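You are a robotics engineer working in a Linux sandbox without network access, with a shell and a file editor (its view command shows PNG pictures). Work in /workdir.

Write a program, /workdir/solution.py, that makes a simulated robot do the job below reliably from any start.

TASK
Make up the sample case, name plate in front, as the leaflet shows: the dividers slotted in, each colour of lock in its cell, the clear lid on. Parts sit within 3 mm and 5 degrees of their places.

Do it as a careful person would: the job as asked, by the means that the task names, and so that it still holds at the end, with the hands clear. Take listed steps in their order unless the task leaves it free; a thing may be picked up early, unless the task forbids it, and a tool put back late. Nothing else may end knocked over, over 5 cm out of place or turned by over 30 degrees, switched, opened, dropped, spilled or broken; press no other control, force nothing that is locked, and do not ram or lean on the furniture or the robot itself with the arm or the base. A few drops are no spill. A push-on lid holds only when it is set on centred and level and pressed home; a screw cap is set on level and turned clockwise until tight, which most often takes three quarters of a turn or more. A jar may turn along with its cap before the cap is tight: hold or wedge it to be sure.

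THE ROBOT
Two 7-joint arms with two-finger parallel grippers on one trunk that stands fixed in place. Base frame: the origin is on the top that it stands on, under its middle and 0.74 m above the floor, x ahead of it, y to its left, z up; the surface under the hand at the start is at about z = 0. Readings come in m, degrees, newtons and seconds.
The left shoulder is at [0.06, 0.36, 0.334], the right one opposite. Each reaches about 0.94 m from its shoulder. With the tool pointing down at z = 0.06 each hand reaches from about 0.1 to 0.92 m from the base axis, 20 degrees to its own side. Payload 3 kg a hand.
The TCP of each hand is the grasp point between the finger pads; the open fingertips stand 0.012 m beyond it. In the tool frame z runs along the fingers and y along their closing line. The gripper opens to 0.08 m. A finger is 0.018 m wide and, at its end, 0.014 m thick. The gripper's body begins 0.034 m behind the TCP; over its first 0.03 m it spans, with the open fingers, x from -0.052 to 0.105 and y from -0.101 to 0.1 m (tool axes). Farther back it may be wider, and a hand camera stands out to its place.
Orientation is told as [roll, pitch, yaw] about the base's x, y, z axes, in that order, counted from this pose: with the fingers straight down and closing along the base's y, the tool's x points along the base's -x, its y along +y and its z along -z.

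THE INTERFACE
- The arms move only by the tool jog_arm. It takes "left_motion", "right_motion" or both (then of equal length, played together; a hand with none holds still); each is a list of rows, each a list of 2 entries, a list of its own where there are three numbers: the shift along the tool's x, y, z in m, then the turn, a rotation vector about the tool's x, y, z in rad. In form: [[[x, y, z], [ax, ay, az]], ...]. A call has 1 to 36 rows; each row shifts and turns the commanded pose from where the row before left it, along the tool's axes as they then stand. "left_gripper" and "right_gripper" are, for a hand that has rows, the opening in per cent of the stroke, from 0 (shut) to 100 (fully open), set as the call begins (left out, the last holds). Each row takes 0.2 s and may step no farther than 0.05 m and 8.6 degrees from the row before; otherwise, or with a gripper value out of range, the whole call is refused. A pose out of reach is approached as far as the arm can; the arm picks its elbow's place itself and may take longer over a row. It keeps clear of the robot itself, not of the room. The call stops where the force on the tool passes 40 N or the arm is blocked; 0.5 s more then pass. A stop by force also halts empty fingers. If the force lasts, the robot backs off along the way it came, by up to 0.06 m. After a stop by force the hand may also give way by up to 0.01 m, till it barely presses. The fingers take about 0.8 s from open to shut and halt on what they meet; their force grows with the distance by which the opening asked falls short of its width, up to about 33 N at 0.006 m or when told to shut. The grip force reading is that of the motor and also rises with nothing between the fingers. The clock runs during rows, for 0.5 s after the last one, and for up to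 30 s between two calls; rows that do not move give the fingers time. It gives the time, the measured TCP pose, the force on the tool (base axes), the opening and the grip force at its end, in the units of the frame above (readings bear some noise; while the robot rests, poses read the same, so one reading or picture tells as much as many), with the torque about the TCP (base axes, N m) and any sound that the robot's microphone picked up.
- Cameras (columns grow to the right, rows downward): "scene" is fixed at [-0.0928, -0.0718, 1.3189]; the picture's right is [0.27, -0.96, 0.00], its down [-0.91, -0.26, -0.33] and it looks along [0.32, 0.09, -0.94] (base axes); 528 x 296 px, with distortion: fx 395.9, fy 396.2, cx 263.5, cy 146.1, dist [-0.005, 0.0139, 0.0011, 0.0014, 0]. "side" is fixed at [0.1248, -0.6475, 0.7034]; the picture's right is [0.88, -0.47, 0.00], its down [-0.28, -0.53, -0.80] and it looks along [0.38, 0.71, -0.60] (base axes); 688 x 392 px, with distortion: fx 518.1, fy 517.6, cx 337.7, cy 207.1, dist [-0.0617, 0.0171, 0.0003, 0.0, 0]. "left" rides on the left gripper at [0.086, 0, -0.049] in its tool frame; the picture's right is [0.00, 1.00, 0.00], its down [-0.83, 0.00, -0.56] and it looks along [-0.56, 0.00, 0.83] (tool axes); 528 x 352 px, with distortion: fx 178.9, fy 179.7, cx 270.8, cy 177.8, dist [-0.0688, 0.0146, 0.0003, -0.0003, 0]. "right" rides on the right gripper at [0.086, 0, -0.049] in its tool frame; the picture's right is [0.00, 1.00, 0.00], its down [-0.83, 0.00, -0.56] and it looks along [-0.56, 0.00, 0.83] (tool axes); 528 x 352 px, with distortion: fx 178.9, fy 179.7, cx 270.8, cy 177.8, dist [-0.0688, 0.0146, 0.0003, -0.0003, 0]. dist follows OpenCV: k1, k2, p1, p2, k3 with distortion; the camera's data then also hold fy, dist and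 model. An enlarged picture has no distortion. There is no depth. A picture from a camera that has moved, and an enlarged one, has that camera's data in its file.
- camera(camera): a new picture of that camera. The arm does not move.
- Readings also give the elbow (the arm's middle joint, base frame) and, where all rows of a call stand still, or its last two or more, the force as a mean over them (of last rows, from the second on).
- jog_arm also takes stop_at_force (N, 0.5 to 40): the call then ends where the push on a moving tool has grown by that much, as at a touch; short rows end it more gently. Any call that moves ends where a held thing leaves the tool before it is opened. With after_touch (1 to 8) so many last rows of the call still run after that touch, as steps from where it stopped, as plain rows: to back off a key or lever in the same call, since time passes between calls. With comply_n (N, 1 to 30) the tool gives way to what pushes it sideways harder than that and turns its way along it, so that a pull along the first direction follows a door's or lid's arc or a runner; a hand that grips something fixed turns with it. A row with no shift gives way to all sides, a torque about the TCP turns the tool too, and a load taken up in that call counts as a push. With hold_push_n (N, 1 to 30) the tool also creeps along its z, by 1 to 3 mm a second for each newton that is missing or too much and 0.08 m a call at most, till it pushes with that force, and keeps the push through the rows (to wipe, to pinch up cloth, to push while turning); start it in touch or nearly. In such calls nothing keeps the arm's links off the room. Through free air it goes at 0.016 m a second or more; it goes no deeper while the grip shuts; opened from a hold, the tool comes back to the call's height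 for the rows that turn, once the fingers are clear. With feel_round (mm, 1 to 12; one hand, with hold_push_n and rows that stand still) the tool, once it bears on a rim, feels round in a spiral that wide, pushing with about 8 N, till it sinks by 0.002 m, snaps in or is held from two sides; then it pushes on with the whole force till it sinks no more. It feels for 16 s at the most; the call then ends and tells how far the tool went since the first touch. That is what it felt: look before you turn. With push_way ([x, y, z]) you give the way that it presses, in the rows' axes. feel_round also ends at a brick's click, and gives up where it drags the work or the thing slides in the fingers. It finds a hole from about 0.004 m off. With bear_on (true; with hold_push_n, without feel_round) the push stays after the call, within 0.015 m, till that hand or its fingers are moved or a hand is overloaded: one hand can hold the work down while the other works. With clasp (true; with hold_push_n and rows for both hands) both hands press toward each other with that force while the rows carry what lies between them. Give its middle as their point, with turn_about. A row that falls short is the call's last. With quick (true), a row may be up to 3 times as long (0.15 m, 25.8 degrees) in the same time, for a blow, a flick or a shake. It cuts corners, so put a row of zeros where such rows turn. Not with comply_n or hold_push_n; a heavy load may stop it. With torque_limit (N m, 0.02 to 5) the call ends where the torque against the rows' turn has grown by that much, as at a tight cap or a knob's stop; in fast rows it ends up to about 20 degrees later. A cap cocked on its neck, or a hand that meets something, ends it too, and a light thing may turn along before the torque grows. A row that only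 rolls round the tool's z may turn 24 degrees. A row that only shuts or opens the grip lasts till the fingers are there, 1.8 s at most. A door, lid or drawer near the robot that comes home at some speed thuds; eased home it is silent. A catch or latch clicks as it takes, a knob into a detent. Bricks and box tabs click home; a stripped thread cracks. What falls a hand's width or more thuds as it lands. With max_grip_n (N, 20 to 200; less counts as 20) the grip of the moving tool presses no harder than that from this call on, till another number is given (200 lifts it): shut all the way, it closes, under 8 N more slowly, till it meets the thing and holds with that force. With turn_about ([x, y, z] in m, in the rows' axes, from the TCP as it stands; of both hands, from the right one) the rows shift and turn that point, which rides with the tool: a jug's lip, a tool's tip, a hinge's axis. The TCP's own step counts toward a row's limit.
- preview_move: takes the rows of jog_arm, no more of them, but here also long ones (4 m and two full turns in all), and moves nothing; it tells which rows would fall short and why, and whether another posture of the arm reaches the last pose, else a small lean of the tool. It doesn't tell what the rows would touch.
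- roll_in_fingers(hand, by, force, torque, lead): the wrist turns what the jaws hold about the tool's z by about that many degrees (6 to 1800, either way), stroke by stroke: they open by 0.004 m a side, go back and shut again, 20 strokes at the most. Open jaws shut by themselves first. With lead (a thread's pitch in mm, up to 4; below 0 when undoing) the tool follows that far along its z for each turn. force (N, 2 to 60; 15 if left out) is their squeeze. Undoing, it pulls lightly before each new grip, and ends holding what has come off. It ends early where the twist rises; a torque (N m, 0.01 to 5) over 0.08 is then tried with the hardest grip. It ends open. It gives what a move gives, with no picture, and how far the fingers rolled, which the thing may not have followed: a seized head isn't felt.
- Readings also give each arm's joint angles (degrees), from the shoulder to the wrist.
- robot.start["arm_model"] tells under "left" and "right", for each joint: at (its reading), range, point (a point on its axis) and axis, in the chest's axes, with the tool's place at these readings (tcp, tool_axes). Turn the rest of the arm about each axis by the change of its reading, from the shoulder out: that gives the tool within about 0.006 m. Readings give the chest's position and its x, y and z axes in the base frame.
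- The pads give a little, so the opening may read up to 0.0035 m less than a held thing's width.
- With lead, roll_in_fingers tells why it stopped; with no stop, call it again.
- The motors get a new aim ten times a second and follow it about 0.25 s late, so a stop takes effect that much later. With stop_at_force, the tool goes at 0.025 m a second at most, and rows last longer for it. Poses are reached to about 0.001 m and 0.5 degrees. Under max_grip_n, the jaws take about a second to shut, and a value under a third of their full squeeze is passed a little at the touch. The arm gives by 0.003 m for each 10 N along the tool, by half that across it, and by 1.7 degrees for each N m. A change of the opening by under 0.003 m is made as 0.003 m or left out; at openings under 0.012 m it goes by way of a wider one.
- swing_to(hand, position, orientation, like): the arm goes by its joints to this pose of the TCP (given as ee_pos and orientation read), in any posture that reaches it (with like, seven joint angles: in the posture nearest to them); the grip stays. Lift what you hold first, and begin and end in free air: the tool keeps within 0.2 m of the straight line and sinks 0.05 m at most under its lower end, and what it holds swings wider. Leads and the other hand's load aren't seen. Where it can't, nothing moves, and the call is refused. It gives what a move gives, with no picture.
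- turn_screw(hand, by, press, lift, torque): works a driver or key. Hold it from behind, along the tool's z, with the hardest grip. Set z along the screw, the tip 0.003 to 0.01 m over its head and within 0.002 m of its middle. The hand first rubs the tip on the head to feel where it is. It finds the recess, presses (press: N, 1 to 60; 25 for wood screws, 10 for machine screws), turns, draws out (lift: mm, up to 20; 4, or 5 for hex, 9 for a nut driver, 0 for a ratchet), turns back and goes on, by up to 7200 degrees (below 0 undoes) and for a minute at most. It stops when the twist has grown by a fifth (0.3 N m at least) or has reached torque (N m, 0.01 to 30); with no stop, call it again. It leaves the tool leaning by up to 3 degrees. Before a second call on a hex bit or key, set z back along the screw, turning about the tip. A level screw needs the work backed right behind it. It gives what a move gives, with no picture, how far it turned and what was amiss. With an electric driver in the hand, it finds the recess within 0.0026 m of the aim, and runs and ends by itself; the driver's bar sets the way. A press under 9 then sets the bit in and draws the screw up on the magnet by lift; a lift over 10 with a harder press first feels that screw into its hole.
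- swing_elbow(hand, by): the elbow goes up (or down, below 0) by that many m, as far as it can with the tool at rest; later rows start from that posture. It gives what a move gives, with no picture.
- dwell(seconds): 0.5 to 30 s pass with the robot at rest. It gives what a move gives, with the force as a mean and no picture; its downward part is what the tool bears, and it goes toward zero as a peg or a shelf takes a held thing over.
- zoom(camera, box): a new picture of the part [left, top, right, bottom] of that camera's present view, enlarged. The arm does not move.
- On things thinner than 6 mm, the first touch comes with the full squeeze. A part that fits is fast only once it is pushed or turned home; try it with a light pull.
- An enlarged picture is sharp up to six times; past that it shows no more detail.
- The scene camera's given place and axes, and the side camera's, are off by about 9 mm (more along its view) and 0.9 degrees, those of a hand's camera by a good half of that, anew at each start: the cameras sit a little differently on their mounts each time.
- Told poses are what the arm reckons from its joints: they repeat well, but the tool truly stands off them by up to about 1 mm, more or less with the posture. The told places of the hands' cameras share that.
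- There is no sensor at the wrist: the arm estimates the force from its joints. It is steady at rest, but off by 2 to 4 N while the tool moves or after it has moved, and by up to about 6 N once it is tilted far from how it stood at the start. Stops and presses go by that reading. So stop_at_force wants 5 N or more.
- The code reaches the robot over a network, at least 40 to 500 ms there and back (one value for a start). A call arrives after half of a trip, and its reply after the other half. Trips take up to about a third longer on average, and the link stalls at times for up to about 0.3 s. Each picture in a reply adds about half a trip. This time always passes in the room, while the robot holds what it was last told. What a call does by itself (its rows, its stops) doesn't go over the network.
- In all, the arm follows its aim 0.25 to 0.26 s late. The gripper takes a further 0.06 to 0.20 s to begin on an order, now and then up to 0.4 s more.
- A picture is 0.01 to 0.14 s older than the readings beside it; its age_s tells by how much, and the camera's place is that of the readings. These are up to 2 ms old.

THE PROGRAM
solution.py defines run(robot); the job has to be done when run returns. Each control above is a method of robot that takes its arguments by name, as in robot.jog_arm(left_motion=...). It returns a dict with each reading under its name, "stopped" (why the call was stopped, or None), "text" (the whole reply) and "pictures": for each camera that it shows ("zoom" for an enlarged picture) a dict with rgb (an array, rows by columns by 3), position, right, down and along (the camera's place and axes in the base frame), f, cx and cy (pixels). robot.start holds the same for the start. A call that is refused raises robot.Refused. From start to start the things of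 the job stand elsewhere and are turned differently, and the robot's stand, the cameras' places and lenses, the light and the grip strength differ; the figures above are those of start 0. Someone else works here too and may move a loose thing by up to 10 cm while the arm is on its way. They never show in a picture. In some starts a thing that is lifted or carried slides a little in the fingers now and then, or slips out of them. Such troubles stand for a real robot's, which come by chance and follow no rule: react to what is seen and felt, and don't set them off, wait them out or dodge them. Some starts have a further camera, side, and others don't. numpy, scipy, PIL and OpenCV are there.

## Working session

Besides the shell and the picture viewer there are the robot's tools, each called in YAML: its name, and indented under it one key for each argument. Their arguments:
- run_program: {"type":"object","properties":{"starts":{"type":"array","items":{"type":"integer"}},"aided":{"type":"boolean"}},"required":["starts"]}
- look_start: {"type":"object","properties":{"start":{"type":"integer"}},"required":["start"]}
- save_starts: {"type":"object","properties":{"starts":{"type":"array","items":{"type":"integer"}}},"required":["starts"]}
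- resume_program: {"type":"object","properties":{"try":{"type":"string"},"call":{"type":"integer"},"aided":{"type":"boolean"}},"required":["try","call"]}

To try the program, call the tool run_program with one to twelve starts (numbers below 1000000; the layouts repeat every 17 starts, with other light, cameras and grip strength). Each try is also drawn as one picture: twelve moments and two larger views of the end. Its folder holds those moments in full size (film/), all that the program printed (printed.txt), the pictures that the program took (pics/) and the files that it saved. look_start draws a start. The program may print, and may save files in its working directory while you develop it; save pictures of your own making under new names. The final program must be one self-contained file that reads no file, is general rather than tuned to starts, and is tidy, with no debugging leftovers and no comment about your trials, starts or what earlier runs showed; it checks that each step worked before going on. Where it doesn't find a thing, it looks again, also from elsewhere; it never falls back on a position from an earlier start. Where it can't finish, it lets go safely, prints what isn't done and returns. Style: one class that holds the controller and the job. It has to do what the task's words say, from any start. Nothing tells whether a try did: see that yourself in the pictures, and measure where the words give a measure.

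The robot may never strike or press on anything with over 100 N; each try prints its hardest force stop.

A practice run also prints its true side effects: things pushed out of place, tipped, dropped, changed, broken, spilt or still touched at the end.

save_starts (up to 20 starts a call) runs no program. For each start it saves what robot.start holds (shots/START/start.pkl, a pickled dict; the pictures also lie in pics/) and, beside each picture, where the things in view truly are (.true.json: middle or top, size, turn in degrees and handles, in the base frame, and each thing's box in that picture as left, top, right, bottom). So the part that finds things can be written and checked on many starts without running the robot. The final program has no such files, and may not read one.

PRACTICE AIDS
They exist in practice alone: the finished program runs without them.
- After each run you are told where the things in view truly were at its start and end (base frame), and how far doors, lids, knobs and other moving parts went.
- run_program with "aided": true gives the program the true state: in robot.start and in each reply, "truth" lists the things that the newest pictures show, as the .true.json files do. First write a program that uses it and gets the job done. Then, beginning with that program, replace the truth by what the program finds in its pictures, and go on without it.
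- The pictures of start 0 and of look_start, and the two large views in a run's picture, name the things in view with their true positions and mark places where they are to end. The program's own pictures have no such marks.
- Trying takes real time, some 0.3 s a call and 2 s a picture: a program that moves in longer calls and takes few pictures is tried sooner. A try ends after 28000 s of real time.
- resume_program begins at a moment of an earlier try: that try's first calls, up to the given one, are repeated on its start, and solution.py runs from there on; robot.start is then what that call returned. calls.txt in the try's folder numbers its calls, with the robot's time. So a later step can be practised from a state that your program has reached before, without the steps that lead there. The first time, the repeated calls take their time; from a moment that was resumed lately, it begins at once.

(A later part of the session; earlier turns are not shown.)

View /workdir/v/a.png

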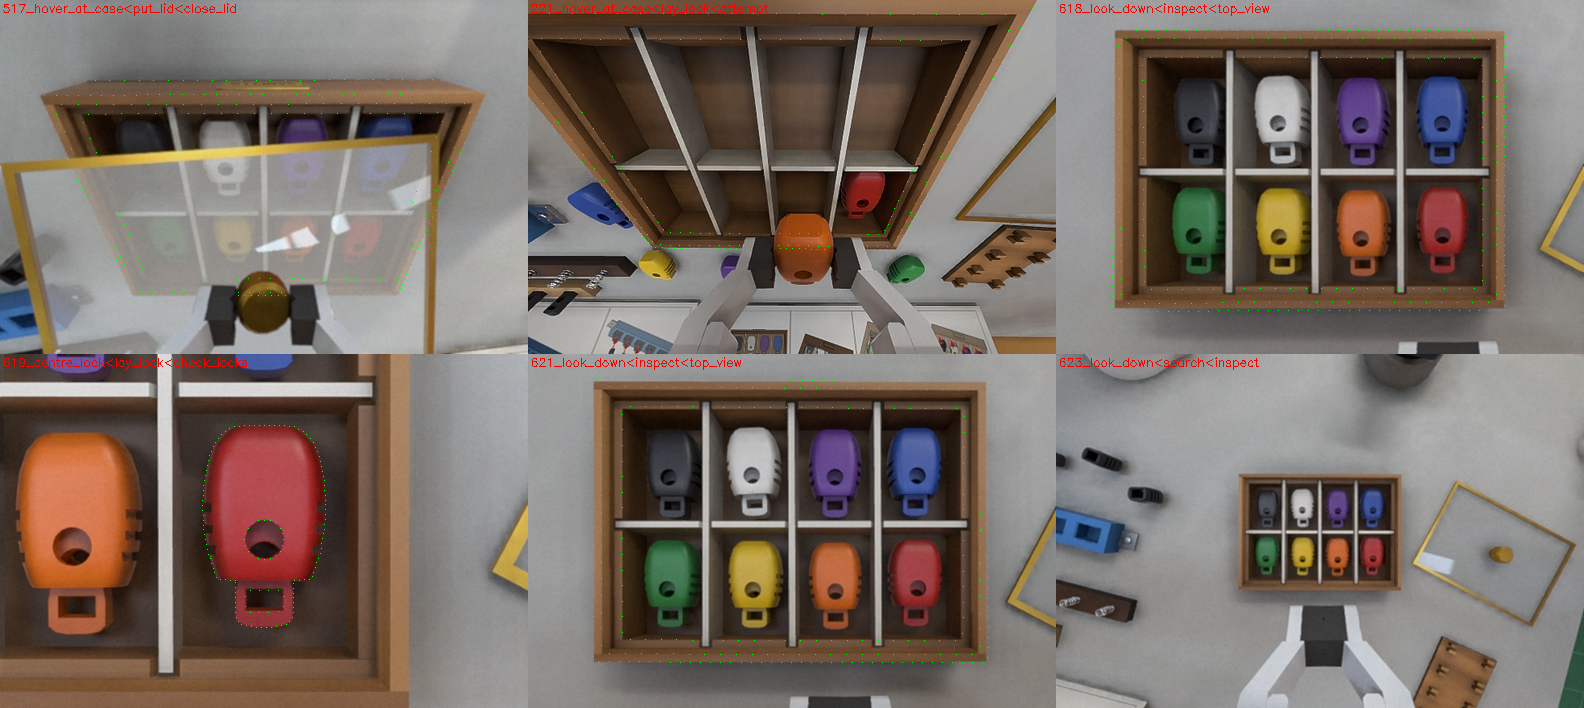

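```bash
cd /workdir && wc -l src/*.py && cat build.sh res.sh && cat src/head.py src/const.py src/geom.py
```

```text
   39 src/const.py
   87 src/dev.py
   13 src/exp.py
  192 src/find.py
   71 src/geom.py
   20 src/head.py
  776 src/job.py
  315 src/vision.py
 1513 total
#!/bin/sh
cd /workdir/src && cat head.py const.py geom.py vision.py find.py job.py $1 > ../solution.py && cd .. && python3 -m py_compile solution.py && wc -l solution.py
#!/bin/sh
# res.sh 'regex of steps' 'python set of parts already placed'
cd /workdir && ./build.sh dev.py && echo "_ONLY='$1'; _DONE=set(${2:-[]})" >> solution.py
"""Makes up the sample case: dividers slotted in, each lock in its cell, the lid on.

Lengths are in metres, angles in degrees, poses are 4 x 4 matrices in the base frame.
A hand's frame has the TCP at its origin, z up the fingers, y along their closing
line and x away from the hand's camera. A thing's frame has its origin in the middle
of its underside. Its x points away from the name plate (case, lid), along the strip
(divider), toward the long divider (rack) or toward the plunger (lock).
"""
import itertools
from functools import partial
from types import SimpleNamespace

import cv2
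import numpy as np
from scipy.ndimage import gaussian_filter1d, maximum_filter1d
from scipy.optimize import least_squares
from scipy.spatial.transform import Rotation

inv, norm = np.linalg.inv, np.linalg.norm

# The robot.
SIDE = {"left": 1, "right": -1}
SHOULDER = np.array([0.06, 0.36])
WRIST_MIDDLE = -45.0
TO_TOOL = np.array([-1.0, 1.0, -1.0])
CAMERA = np.array([[0, 0.82659, 0.5628, -0.086], [1, 0, 0, 0],
                   [0, 0.5628, -0.82659, 0.049], [0, 0, 0, 1]])
STROKE, FINGERTIP = 0.08, 0.012

# The parts, as half sizes and heights.
CASE, RIM, LINING = (0.070, 0.098), (0.066, 0.094), (0.060, 0.088)
CASE_TOP, LEDGE, FLOOR = 0.038, 0.031, 0.006
SLOT_PITCH, ROW_OFFSET = 0.04475, 0.03075
LONG, SHORT, STRIP, STRIP_TOP = 0.0915, 0.0635, 0.0015, 0.024
RACK, RACK_TOP = (0.056, 0.040), 0.005
LID, LID_FRAME, LID_TOP, KNOB_TOP = (0.063, 0.091), 0.004, 0.0032, 0.023
LOCK_TOP, LOCK_MIDDLE = 0.0184, -0.0045
LOCK_X = np.array([-23.6, -22.1, -20.1, -16.6, -11.6, -5.6, 0.4, 6.4, 12.4]) / 1000
LOCK_HALF_WIDTH = np.array([7.9, 10.1, 11.7, 13.2, 14.3, 14.8, 14.5, 13.4, 11.3]) / 1000
LOCK_HALF_HEIGHT = np.array([6.5, 8.0, 8.7, 9.1, 9.2, 9.2, 9.2, 9.0, 8.2]) / 1000

RACK_SLOTS = (-0.048, -0.016, 0.016, 0.048)
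HUES = {"red": 0, "orange": 21, "yellow": 47, "green": 133, "blue": 225, "purple": 267}

# What the leaflet shows, as seen from the name plate: the back row, then the front row.
PLAN = ("red", "orange", "yellow", "green", "blue", "purple", "white", "black")

# The leaflets lean back behind the parts, and a wall stands behind them.
LEAFLET_SLOPE, LEAFLET_DEPTH = 0.53, 0.17

# How the hands work.
HAND_OUTLINE = np.array([(x, side * y, z) for side in (1, -1) for x, y, z in (
    (0.046, 0.012, 0.034), (0.012, 0.096, 0.034), (-0.012, 0.096, 0.034), (-0.105, 0.03, 0.034),
    (0.03, 0.055, 0.034), (-0.06, 0.05, 0.034), (0.009, 0.033, -FINGERTIP),
    (0.06, 0.04, 0.11), (0.06, 0.04, 0.2), (0.05, 0.05, 0.3), (-0.05, 0.05, 0.3))])
CRUISE, HOVER, PRESS = 0.075, 0.056, 0.0025
READY, PARKED = (0.42, -50, 0.17), (0.42, 25, 0.34)
LOOKOUTS = ((0.39, -0.06), (0.39, 0.2), (0.28, 0.08), (0.28, -0.15), (0.3, 0.33), (0.39, -0.3))


# ---------------------------------------------------------------- geometry

def frame(x=0.0, y=0.0, z=0.0, yaw=0.0, pitch=0.0, roll=0.0):
    pose = np.eye(4)
    pose[:3, :3] = Rotation.from_euler("xyz", [roll, pitch, yaw], degrees=True).as_matrix()
    pose[:3, 3] = x, y, z
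    return pose


def place(pose, points):
    return np.asarray(points, float) @ pose[:3, :3].T + pose[:3, 3]


def wrap(angle, period=360.0):
    return (angle + period / 2) % period - period / 2


def yaw_of(pose):
    return np.degrees(np.arctan2(pose[1, 0], pose[0, 0]))


def tilt_of(pose):
    return np.degrees(np.arccos(np.clip(pose[2, 2], -1, 1)))


def level(pose, z=0.0):
    return frame(pose[0, 3], pose[1, 3], z, yaw_of(pose))


def raised(pose, dz):
    return frame(z=dz) @ pose


def apart(a, b):
    """The distance and the angle between two poses."""
    turn = Rotation.from_matrix(a[:3, :3].T @ b[:3, :3])
    return norm(a[:3, 3] - b[:3, 3]), np.degrees(turn.magnitude())


def near(a, b, distance, angle=180):
    return bool(np.all(np.less_equal(apart(a, b), (distance, angle))))


def straight(a, b, step):
    """Poses that lead from a to b in a straight line."""
    distance, angle = apart(a, b)
    count = int(max(distance / step, angle / min(8.0, step * 800))) + 1
    turn = Rotation.from_matrix(a[:3, :3].T @ b[:3, :3]).as_rotvec()
    poses = []
    for share in np.arange(1, count + 1) / count:
        pose = np.eye(4)
        pose[:3, :3] = a[:3, :3] @ Rotation.from_rotvec(turn * share).as_matrix()
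        pose[:3, 3] = a[:3, 3] + share * (b[:3, 3] - a[:3, 3])
        poses.append(pose)
    return poses


def polar(hand, pose):
    """Radius and bearing from the shoulder, height, wrist turn, pitch and roll."""
    dx, dy = pose[:2, 3] - SHOULDER * [1, SIDE[hand]]
    bearing = np.degrees(np.arctan2(dy, dx))
    roll, pitch, yaw = Rotation.from_matrix(pose[:3, :3]).as_euler("xyz", degrees=True)
    wrist = wrap(SIDE[hand] * (yaw - bearing) - WRIST_MIDDLE) + WRIST_MIDDLE
    return np.array([np.hypot(dx, dy), bearing, pose[2, 3], wrist, pitch, roll])


def from_polar(hand, radius, bearing, z, wrist, pitch, roll):
    x, y = SHOULDER * [1, SIDE[hand]] + frame(yaw=bearing)[:2, 0] * radius
    return frame(x, y, z, bearing + SIDE[hand] * wrist, pitch, roll)
```

```bash
cd /workdir && cat -n src/job.py | sed -n 1,480p
```

```text
     1	
     2	# ---------------------------------------------------------------- places in the case
     3	
     4	def cell(index):
     5	    return frame(ROW_OFFSET * (1 if index < 4 else -1), SLOT_PITCH * (1.5 - index % 4), FLOOR)
     6	
     7	
     8	def seat(index):
     9	    """Half the length and the pose of a divider: the long one, then the short ones."""
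    10	    if index == 0:
    11	        return LONG, frame(0, 0, FLOOR, 90)
    12	    return SHORT, frame(0, SLOT_PITCH * (2 - index), FLOOR)
    13	
    14	
    15	def lock_holds():
    16	    return [frame(-0.0035, 0, FINGERTIP + 0.0055, yaw) for yaw in (0, 180)]
    17	
    18	
    19	def divider_box(half):
    20	    return [[(-half, -STRIP, 0), (half, STRIP, STRIP_TOP)]]
    21	
    22	
    23	def facing_like(pose, other):
    24	    """Of the two ways round of a symmetric thing, the one nearer to the other pose."""
    25	    return pose if pose[:3, 0] @ other[:3, 0] >= 0 else pose @ frame(yaw=180)
    26	
    27	
    28	def patch(pose, half, z=0.0):
    29	    return place(pose, [(x * half[0], y * half[1], z) for x in (1, -1) for y in (1, -1)])
    30	
    31	
    32	def gap(pose, boxes, points):
    33	    """The least distance from boxes at that pose to the points; below 0 within them."""
    34	    local, boxes = place(inv(pose), points)[:, None], np.asarray(boxes)
    35	    outside = np.maximum(boxes[:, 0] - local, local - boxes[:, 1])
    36	    return np.min(outside.max(2), initial=1.0)
    37	
    38	
    39	class SampleCaseJob:
    40	    """The controller of both arms, and the job. A step that fails raises RuntimeError."""
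    41	
    42	    def __init__(self, robot):
    43	        self.robot = robot
    44	        self.state = dict(robot.start)
    45	        self.hand = "right"
    46	        self.aim = {hand: self.pose(hand) for hand in SIDE}
    47	        self.mount, self.white, self.balked = {}, {}, []
    48	        self.load = None
    49	        self.case = self.case_home = self.lid = self.rack = self.leaflet = None
    50	        self.locks = {}
    51	        self.placed = set()
    52	
    53	    # ------------------------------------------------------------ moving
    54	
    55	    def pose(self, hand=None):
    56	        hand = hand or self.hand
    57	        roll, pitch, yaw = self.state[f"{hand}_orientation"]
    58	        return frame(*self.state[f"{hand}_ee_pos"], yaw, pitch, roll)
    59	
    60	    def opening(self):
    61	        return self.state[f"{self.hand}_opening"]
    62	
    63	    def follow(self, poses, opening=None, rest=0, **options):
    64	        """Leads the hand through the poses; tells whether nothing stopped it."""
    65	        hand, poses = self.hand, poses + poses[-1:] * rest
    66	        if opening is not None:
    67	            options[f"{hand}_gripper"] = float(opening / STROKE * 100)
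    68	        for first in range(0, len(poses), 36):
    69	            rows = []
    70	            for pose in poses[first:first + 36]:
    71	                step, self.aim[hand] = inv(self.aim[hand]) @ pose, pose
    72	                turn = Rotation.from_matrix(step[:3, :3]).as_rotvec()
    73	                rows.append([(step[:3, 3] * TO_TOOL).tolist(), (turn * TO_TOOL).tolist()])
    74	            self.state.update(self.robot.jog_arm(**{f"{hand}_motion": rows}, **options))
    75	            if self.state["stopped"]:
    76	                self.state.update(self.robot.dwell(seconds=1.0), stopped=self.state["stopped"])
    77	                self.aim[hand] = self.pose()
    78	                break
    79	        if self.load and self.opening() < self.load.least:
    80	            self.load = None
    81	            raise RuntimeError("it slipped out of the fingers")
    82	        return not self.state["stopped"]
    83	
    84	    def move(self, target, step=0.02, **options):
    85	        return self.follow(straight(self.aim[self.hand], target, step), **options)
    86	
    87	    def feel(self, target, force=8.0, step=0.003):
    88	        """Moves gently until a touch; tells how far above the target the hand ends.
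    89	
    90	        The force is only an estimate, so an early touch counts when it comes again.
    91	        """
    92	        height = np.inf
    93	        for _ in range(4):
    94	            self.move(target, step, stop_at_force=force)
    95	            before, height = height, self.pose()[2, 3] - target[2, 3]
    96	            if height < 0.0035 or before - height < 0.0015:
    97	                break
    98	        return height
    99	
   100	    def fingers(self, opening):
   101	        self.follow([self.aim[self.hand]], opening, rest=4)
   102	
   103	    def cruise(self):
   104	        return self.load.cruise if self.load else CRUISE
   105	
   106	    def rise(self):
   107	        aim = self.aim[self.hand]
   108	        if aim[2, 3] < self.cruise() - 0.001:
   109	            self.move(raised(aim, self.cruise() - aim[2, 3]), 0.008)
   110	
   111	    def arrive(self, target, tolerance=0.0004, slack=0.004):
   112	        """Takes out what is left between the hand and the target after a move."""
   113	        for _ in range(3):
   114	            if near(self.pose(), target, tolerance, 750 * tolerance):
   115	                return
   116	            self.aim[self.hand] = self.pose()
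   117	            self.move(target, 0.01, rest=2)
   118	        if not near(self.pose(), target, 0.004, 2.5):
   119	            self.aim[self.hand] = self.pose()
   120	        if not near(self.pose(), target, slack, 625 * slack):
   121	            self.balked.append((self.hand, target))
   122	            raise RuntimeError(f"the {self.hand} hand does not get there")
   123	
   124	    def travel(self, target, opening=None, slack=0.004):
   125	        """Up, across clear of the shoulder and the leaflets, and down to the target."""
   126	        hand, start = self.hand, self.aim[self.hand]
   127	        stations = []
   128	        if norm((target - start)[:2, 3]) > 0.015 or apart(start, target)[1] > 10:
   129	            a, b = polar(hand, start), polar(hand, target)
   130	            a[2], b[2] = max(a[2], self.cruise()), max(b[2], self.cruise())
   131	            count = int(max(apart(start, target)[0] / (0.025 if self.load else 0.035),
   132	                            abs(b - a)[[1, 3, 4, 5]].sum() / 7.5)) + 2
   133	            line = np.linspace(start[:2, 3], target[:2, 3], count)
   134	            course = np.linspace(a, b, count)
   135	            upright = np.sin(np.linspace(0, np.pi, count)) * abs(b - a)[3] / 90
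   136	            course[:, 4:] *= np.maximum(1 - upright, 0)[:, None]
   137	            for spot, (widest, _, *rest) in zip(line, course):
   138	                radius, bearing = polar(hand, frame(*spot))[:2]
   139	                station = from_polar(hand, max(radius, min(widest, 0.42)), bearing, *rest)
   140	                while self.leaflet_gap(station) < 0.015:
   141	                    station = frame(-0.004 * (station[2, 3] > 0.1), 0, 0.003) @ station
   142	                stations.append(station)
   143	        stations = [start] + stations + [target]
   144	        poses = [pose for a, b in zip(stations, stations[1:])
   145	                 for pose in straight(a, b, 0.012 if a is start or b is target else 0.045)]
   146	        if not self.follow(poses, opening, rest=3):
   147	            self.balked.append((hand, target))
   148	            raise RuntimeError(f"the {hand} hand was stopped: {self.state['stopped']}")
   149	        self.arrive(target, 0.0025, slack)
   150	
   151	    def leaflet_gap(self, pose):
   152	        """How far a hand at that pose, with what it holds, stays in front of the leaflets."""
   153	        if self.leaflet is None:
   154	            return 1.0
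   155	        points = np.vstack([HAND_OUTLINE, self.load.outline]) if self.load else HAND_OUTLINE
   156	        x, _, z = place(inv(self.leaflet) @ pose, points).T
   157	        return np.min(np.minimum(LEAFLET_SLOPE * z, LEAFLET_DEPTH) - x)
   158	
   159	    def strain(self, hand, pose):
   160	        """Zero where the hand is at ease; grows toward its limits and the robot's own body."""
   161	        palm, wrist = pose @ frame(z=0.1), pose @ frame(z=0.21)
   162	        radii = polar(hand, palm)[0], polar(hand, wrist)[0]
   163	        twist = abs(polar(hand, pose)[3] - WRIST_MIDDLE)
   164	        points, other = place(pose, HAND_OUTLINE)[:, :2], SHOULDER * [1, -SIDE[hand]]
   165	        excess = [0.32 - min(radii), max(radii) - 0.8, (twist - 140) / 600,
   166	                  0.05 - points[:, 0].min(), 0.15 - wrist[0, 3],
   167	                  0.085 - norm(points - other, axis=1).min(), 0.185 - norm(wrist[:2, 3] - other)]
   168	        excess += [0.03 for which, where in self.balked
   169	                   if which == hand and near(pose, where, 0.05, 18)]
   170	        return np.maximum(excess, 0).sum()
   171	
   172	    def choose(self, options, poses_of=lambda pose: [pose]):
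   173	        """Takes the hand, and gives the option, that suit best; earlier options win a tie."""
   174	        def cost(choice):
   175	            hand, rank = choice
   176	            strain = max(self.strain(hand, pose) for pose in poses_of(options[rank]))
   177	            return strain + 0.004 * (hand != self.hand) + 0.002 * rank / len(options)
   178	
   179	        hands = [self.hand] if self.load or self.hand not in self.mount else list(self.mount)
   180	        hand, rank = min(itertools.product(hands, range(len(options))), key=cost)
   181	        self.use(hand)
   182	        return options[rank]
   183	
   184	    def use(self, hand):
   185	        if hand != self.hand:
   186	            self.park()
   187	            self.hand = hand
   188	            self.swing(*READY)
   189	
   190	    def swing(self, radius, bearing, z):
   191	        """Goes by the joints to a place in free air, with the elbow up and a little outward."""
   192	        hand, side = self.hand, SIDE[self.hand]
   193	        pose = from_polar(hand, radius, side * bearing, z, 0, 0, 0)
   194	        self.state.update(self.robot.swing_to(
   195	            hand=hand, position=pose[:3, 3].tolist(), orientation=[0, 0, side * bearing],
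   196	            like=[side * (bearing + 25), 10, side * -25, 130, 0, 40, 0]))
   197	        self.aim[hand] = self.pose() if self.state["stopped"] else pose
   198	
   199	    def unwind(self):
   200	        """Takes out the lean that the elbow gathers as the hand goes to and fro."""
   201	        radius, bearing, z = READY
   202	        self.rise()
   203	        self.travel(from_polar(self.hand, radius, SIDE[self.hand] * bearing, z, 0, 0, 0), slack=1.0)
   204	        self.swing(*READY)
   205	
   206	    def park(self):
   207	        if self.hand in self.white:
   208	            self.unwind()
   209	        self.swing(*PARKED)
   210	
   211	    # ------------------------------------------------------------ holding
   212	
   213	    def grasp(self, grip, width, outline, cruise=CRUISE):
   214	        """Goes down to the grip and shuts on a thing of that width and outline."""
   215	        above = raised(grip, self.aim[self.hand][2, 3] - grip[2, 3] - 0.006)
   216	        self.move(above, 0.004, rest=1)
   217	        self.arrive(above, 0.0006)
   218	        if self.feel(grip, step=0.004) > 0.0025:
   219	            raise RuntimeError("the fingers met something on the way down")
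   220	        self.fingers(0.0)
   221	        least = max(0.0009, width - 0.005)
   222	        if not least < self.opening() < width + 0.003:
   223	            raise RuntimeError("the fingers did not get hold of it")
   224	        self.load = SimpleNamespace(width=width, least=least, origin=self.pose(), cruise=cruise,
   225	                                    outline=place(inv(grip), outline))
   226	
   227	    def release(self, play=0.006):
   228	        width, self.load = self.load.width, None
   229	        self.fingers(width + play)
   230	        self.rise()
   231	
   232	    def let_go(self):
   233	        """Sets what is held down where it was taken, or else below, and lifts the hand."""
   234	        try:
   235	            if self.load and self.load.origin is not None:
   236	                self.rise()
   237	                self.travel(raised(self.load.origin, 0.025))
   238	                self.arrive(raised(self.load.origin, 0.014))
   239	                self.feel(self.load.origin)
   240	        except RuntimeError:
   241	            if self.load:
   242	                self.feel(level(self.pose(), self.load.origin[2, 3]))
   243	        if self.load or (self.opening() > 0.0009 and self.pose()[2, 3] < HOVER - 0.003):
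   244	            self.load = None
   245	            self.fingers(min(STROKE, self.opening() + 0.006))
   246	        self.rise()
   247	
   248	    def slide(self, touch, end):
   249	        """Leads a thing along under shut fingertips; tells whether they got down onto it."""
   250	        self.travel(raised(touch, 0.035), 0.0)
   251	        self.arrive(raised(touch, 0.031), 0.0005)
   252	        down = self.feel(raised(touch, 0.002)) < 0.002
   253	        if down and self.move(raised(touch, -PRESS), 0.0015, stop_at_force=25):
   254	            if self.move(raised(end, -PRESS), 0.003, stop_at_force=20, rest=2):
   255	                lag = frame(*(end - self.pose())[:2, 3])
   256	                self.move(lag @ raised(end, -PRESS), 0.003, stop_at_force=20, rest=2)
   257	            self.move(raised(self.pose(), -PRESS), rest=1)
   258	        self.rise()
   259	        return down
   260	
   261	    # ------------------------------------------------------------ looking
   262	
   263	    def look(self, points):
   264	        """An enlarged picture of the points by the hand's camera, with the table's grey as 1."""
   265	        hand, mount = self.hand, self.mount.get(self.hand, CAMERA)
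   266	        lens = self.robot.start["pictures"][hand]
   267	        size = np.array(lens["rgb"].shape[1::-1], float)
   268	        pixels = np.clip(project(SimpleNamespace(eye=self.pose() @ mount, f=lens["f"], centre=(
   269	            lens["cx"], lens["cy"])), points), 0, size)
   270	        extent = size * np.clip((np.ptp(pixels, axis=0) / size).max(), 1 / 6, 1)
   271	        corner = np.clip((pixels.min(0) + pixels.max(0) - extent) / 2, 0, size - extent)
   272	        box = np.r_[corner, np.minimum(corner + extent, size)].tolist()
   273	        picture = self.robot.zoom(camera=hand, box=box)["pictures"]["zoom"]
   274	        rgb = np.asarray(picture["rgb"], np.float32)
   275	        rgb = rgb / self.white.setdefault(hand, table_colour(rgb))
   276	        _, saturation, value = hsv(rgb)
   277	        grey = (saturation < 0.1) & (value > 0.5)
   278	        if grey.mean() > 0.08:
   279	            rgb = rgb / np.median(rgb[grey], 0)
   280	        pose = self.pose()
   281	        axes = np.transpose([picture[name] for name in ("right", "down", "along")])
   282	        pose[:3, :3] = Rotation.from_matrix(axes @ CAMERA[:3, :3].T).as_matrix()
   283	        return SimpleNamespace(rgb=rgb, hand=pose, eye=pose @ mount, f=picture["f"],
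   284	                               centre=np.array([picture["cx"], picture["cy"]]),
   285	                               screens=[(pose, hand_boxes(self.opening()))])
   286	
   287	    def look_down(self, pose, height, half, subject=None):
   288	        """A picture straight down from above the pose, of a patch round it or the subject."""
   289	        above = [level(pose, height) @ frame(yaw=yaw, pitch=34.25) @ frame(*-CAMERA[:3, 3])
   290	                 for yaw in (0, 180, 90, -90)]
   291	        self.travel(self.choose([p for p in above if self.leaflet_gap(p) > 0.015]
   292	                                or [max(above, key=self.leaflet_gap)]), 0.0, slack=0.035)
   293	        view = self.look(patch(level(pose) if subject is None else subject, half))
   294	        view.area = pose[:2, 3], half[0]
   295	        return view
   296	
   297	    def search(self, name, find, last, height=0.26, half=(0.15, 0.2)):
   298	        """Looks where the thing was last seen, then from elsewhere, till find gives it."""
   299	        spots = [(frame(*spot), 0.42, (0.28, 0.36)) for spot in LOOKOUTS]
   300	        if last is not None:
   301	            spots.sort(key=lambda spot: apart(spot[0], last)[0])
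   302	            spots = [(last, height, half), (level(last), 0.3, (0.2, 0.26))] + spots
   303	        for spot, height, half in spots:
   304	            found = find(self.look_down(spot, height, half))
   305	            if found is not None:
   306	                return found
   307	        raise RuntimeError(f"the {name} is nowhere to be seen")
   308	
   309	    def see_case(self, view):
   310	        pose, share = find_case(view, 0 if self.hand in self.mount else 0.014)
   311	        if share < 0.5:
   312	            return None
   313	        self.case = facing_like(level(pose), frame() if self.case is None else self.case)
   314	        return self.case
   315	
   316	    def refit_case(self, view):
   317	        """Measures the case anew near its known place; tells whether it still stands there."""
   318	        pose, share = fit_case(view, self.case, on_table(0.008, 3))
   319	        if share < 0.45:
   320	            return False
   321	        before, self.case = self.case, level(pose)
   322	        return apart(before, self.case)[0] < 0.005
   323	
   324	    def case_screens(self, dividers):
   325	        return [(self.case, case_walls())] + [(self.case @ goal, divider_box(half))
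   326	                                              for half, goal in map(seat, dividers)]
   327	
   328	    def inspect(self, picture):
   329	        """A picture, by the given means, in which the case has just been measured."""
   330	        for _ in range(4):
   331	            view = picture()
   332	            if self.refit_case(view):
   333	                return view
   334	            self.search("case", self.see_case, self.case, 0.32, (0.22, 0.28))
   335	        raise RuntimeError("the case cannot be measured")
   336	
   337	    def top_view(self, spot=np.eye(4), height=0.24):
   338	        half = np.add(CASE, 0.03)
   339	        return self.inspect(lambda: self.look_down(self.case @ spot, height, half, self.case))
   340	
   341	    def slanted_view(self, yaws, back, margin):
   342	        self.travel(self.choose([self.case @ frame(yaw=yaw) @ frame(-back, 0, 0.135)
   343	                                 for yaw in yaws]), STROKE)
   344	        return self.look(patch(self.case, np.add(CASE, margin), 0.03))
   345	
   346	    def calibrate(self):
   347	        """Finds from three sides of the case how the hand's camera sits, and the name plate."""
   348	        self.search("case", self.see_case, self.case, 0.32, (0.22, 0.28))
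   349	        self.case = facing_like(self.case, frame())
   350	        if self.case_home is None:
   351	            self.case_home = self.case
   352	        views, poses = [], []
   353	        for yaws in ((0, 35, -35), (90, -90, 125, -125), (180, 145, -145)):
   354	            stands = [self.case @ frame(yaw=yaw) @ frame(-back, 0, 0.14)
   355	                      for yaw in yaws for back in (0.04, 0.02, 0.0)]
   356	            self.travel(self.choose(stands), STROKE)
   357	            views.append(self.look(patch(self.case, np.add(CASE, 0.035), 0.03)))
   358	            pose, share = fit_case(views[-1], self.case, on_table(0.03, 2, 0.016),
   359	                                   [0, 0, 0, 2, 2, 0])
   360	            if share < 0.5:
   361	                raise RuntimeError("the case is not where it was")
   362	            poses.append(pose)
   363	        mount, case, misfit = solve_mount(views, poses)
   364	        if misfit > 1.2:
   365	            raise RuntimeError("the views of the case do not agree")
   366	        plates = [max(plate_seen(view, pose @ frame(yaw=yaw)) for view, pose in zip(views, poses))
   367	                  for yaw in (0, 180)]
   368	        self.mount[self.hand] = mount
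   369	        self.case = case @ frame(yaw=180 * (plates[1] > max(plates[0], 0.2)))
   370	
   371	    def calibrate_hand(self, hand):
   372	        self.use(hand)
   373	        self.calibrate()
   374	
   375	    def survey(self):
   376	        """Finds the leaflets, and notes where the parts lie."""
   377	        views = [self.look_down(frame(*spot), 0.42, (0.3, 0.36)) for spot in LOOKOUTS[:2]]
   378	        self.leaflet = find_leaflet(*views)
   379	        if self.leaflet is None:
   380	            self.leaflet = self.search("leaflet", find_leaflet, None)
   381	        self.see_rack(LONG, *views)
   382	        self.see_lid(*views)
   383	        for colour in PLAN:
   384	            self.see_lock(colour, *views)
   385	
   386	    def bare_table(self, view):
   387	        """The view with the case and the leaflets left out."""
   388	        case = [[(-CASE[0] - 0.002, -CASE[1] - 0.002, 0), (*np.add(CASE, 0.002), CASE_TOP)]]
   389	        screens = [(self.case, case), (self.leaflet, [[(0.04, -2, 0), (2, 2, 0.03)]])]
   390	        return SimpleNamespace(**{**vars(view), "screens": view.screens + screens})
   391	
   392	    def see_rack(self, half, *views):
   393	        """The rack's dividers, if one of that half length is among them."""
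   394	        found, merit = best_of(find_rack(self.bare_table(view)) for view in views)
   395	        if not merit or half not in [size for size, _ in found[1]]:
   396	            return None
   397	        self.rack = facing_like(found[0], frame())
   398	        return found[1]
   399	
   400	    def see_lid(self, *views):
   401	        pose, share = best_of(map(find_lid, views))
   402	        if share < 0.55:
   403	            return None
   404	        self.lid = pose
   405	        return pose
   406	
   407	    def see_lock(self, colour, *views):
   408	        pose, merit = best_of(find_lock(self.bare_table(view), colour) for view in views)
   409	        if merit < (0.6 if colour == "black" else 0.47):
   410	            return None
   411	        self.locks[colour] = pose
   412	        return views[0]
   413	
   414	    # ------------------------------------------------------------ the case
   415	
   416	    def case_goal(self):
   417	        """Where the case should go to face the front with room round it; None if it does."""
   418	        spot, yaw = self.case[:2, 3], yaw_of(self.case)
   419	        if norm(spot) > 0.2 and abs(yaw) < 32:
   420	            return None
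   421	        home = self.case_home[:2, 3] * max(1.0, 0.23 / norm(self.case_home[:2, 3]))
   422	        while norm(spot) < 0.22:
   423	            spot = spot + 0.1 * (home - spot)
   424	        return frame(*spot, yaw=yaw if abs(yaw) < 32 else 0)
   425	
   426	    def set_case(self):
   427	        """Turns and slides the case by its walls, a stretch at a time."""
   428	        for _ in range(8):
   429	            if self.case_goal() is None:
   430	                return
   431	            self.top_view()
   432	            goal = self.case_goal()
   433	            if goal is None:
   434	                return
   435	            path = straight(self.case, goal, 0.004)
   436	            path = path[:int(np.ceil(len(path) / (apart(self.case, goal)[1] // 65 + 1)))]
   437	            walls = [frame(side * (CASE[0] - 0.005), SLOT_PITCH / 2, CASE_TOP, yaw + 90)
   438	                     for side in (1, -1) for yaw in (0, 180)]
   439	            walls += [frame(ROW_OFFSET, side * (CASE[1] - 0.005), CASE_TOP, yaw)
   440	                      for side in (1, -1) for yaw in (0, 180)]
   441	            hold = self.choose(walls, lambda wall: [path[k] @ wall for k in (0, len(path) // 2, -1)])
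   442	            self.travel(raised(self.case @ hold, 0.03), 0.022)
   443	            self.grasp(self.case @ hold, 0.010, patch(self.case, CASE))
   444	            self.load.origin = None
   445	            self.follow([pose @ hold for pose in path], stop_at_force=20)
   446	            self.release(0.008)
   447	            self.case = level(self.pose() @ inv(hold))
   448	        raise RuntimeError("the case does not go where it should")
   449	
   450	    def hover_at_case(self, hover):
   451	        """Brings the loaded hand to that pose in the case's frame, wherever the case is now."""
   452	        for _ in range(5):
   453	            if self.case_goal() is not None:
   454	                raise RuntimeError("the case has been moved out of the way")
   455	            self.travel(self.case @ hover)
   456	            if self.refit_case(self.look(patch(self.case, np.add(CASE, 0.01), 0.03))):
   457	                return
   458	            for ahead, height in ((0.03, 0.13), (-0.03, 0.18), (0.08, 0.26)):
   459	                self.travel(level(self.case @ hover, height) @ frame(ahead))
   460	                view = self.look(patch(self.case, (0.25, 0.25)))
   461	                view.area = self.case[:2, 3], 0.14
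   462	                if self.see_case(view) is not None:
   463	                    break
   464	        raise RuntimeError("the case cannot be measured")
   465	
   466	    # ------------------------------------------------------------ the dividers
   467	
   468	    def take_divider(self, half, strip, hold):
   469	        """Grips a standing divider; gives its pose in the hand."""
   470	        self.travel(raised(strip @ hold, 0.032), 0.014)
   471	        view = self.look(patch(strip, (half + 0.012, 0.02), STRIP_TOP))
   472	        seen, share = fit_divider(view, half, strip, on_table(0.005, 3))
   473	        if share < 0.45 or apart(seen, strip)[0] > 0.005:
   474	            raise RuntimeError("the divider is not where it was")
   475	        self.grasp(seen @ hold, 2 * STRIP, patch(seen, (half, STRIP)))
   476	        x, _, z = (inv(self.pose()) @ seen)[:3, 3]
   477	        return frame(x, 0, z)
   478	
   479	    def draw_rack(self, dividers, distance):
   480	        """Draws the rack away from the leaflets by its nearest divider."""
```

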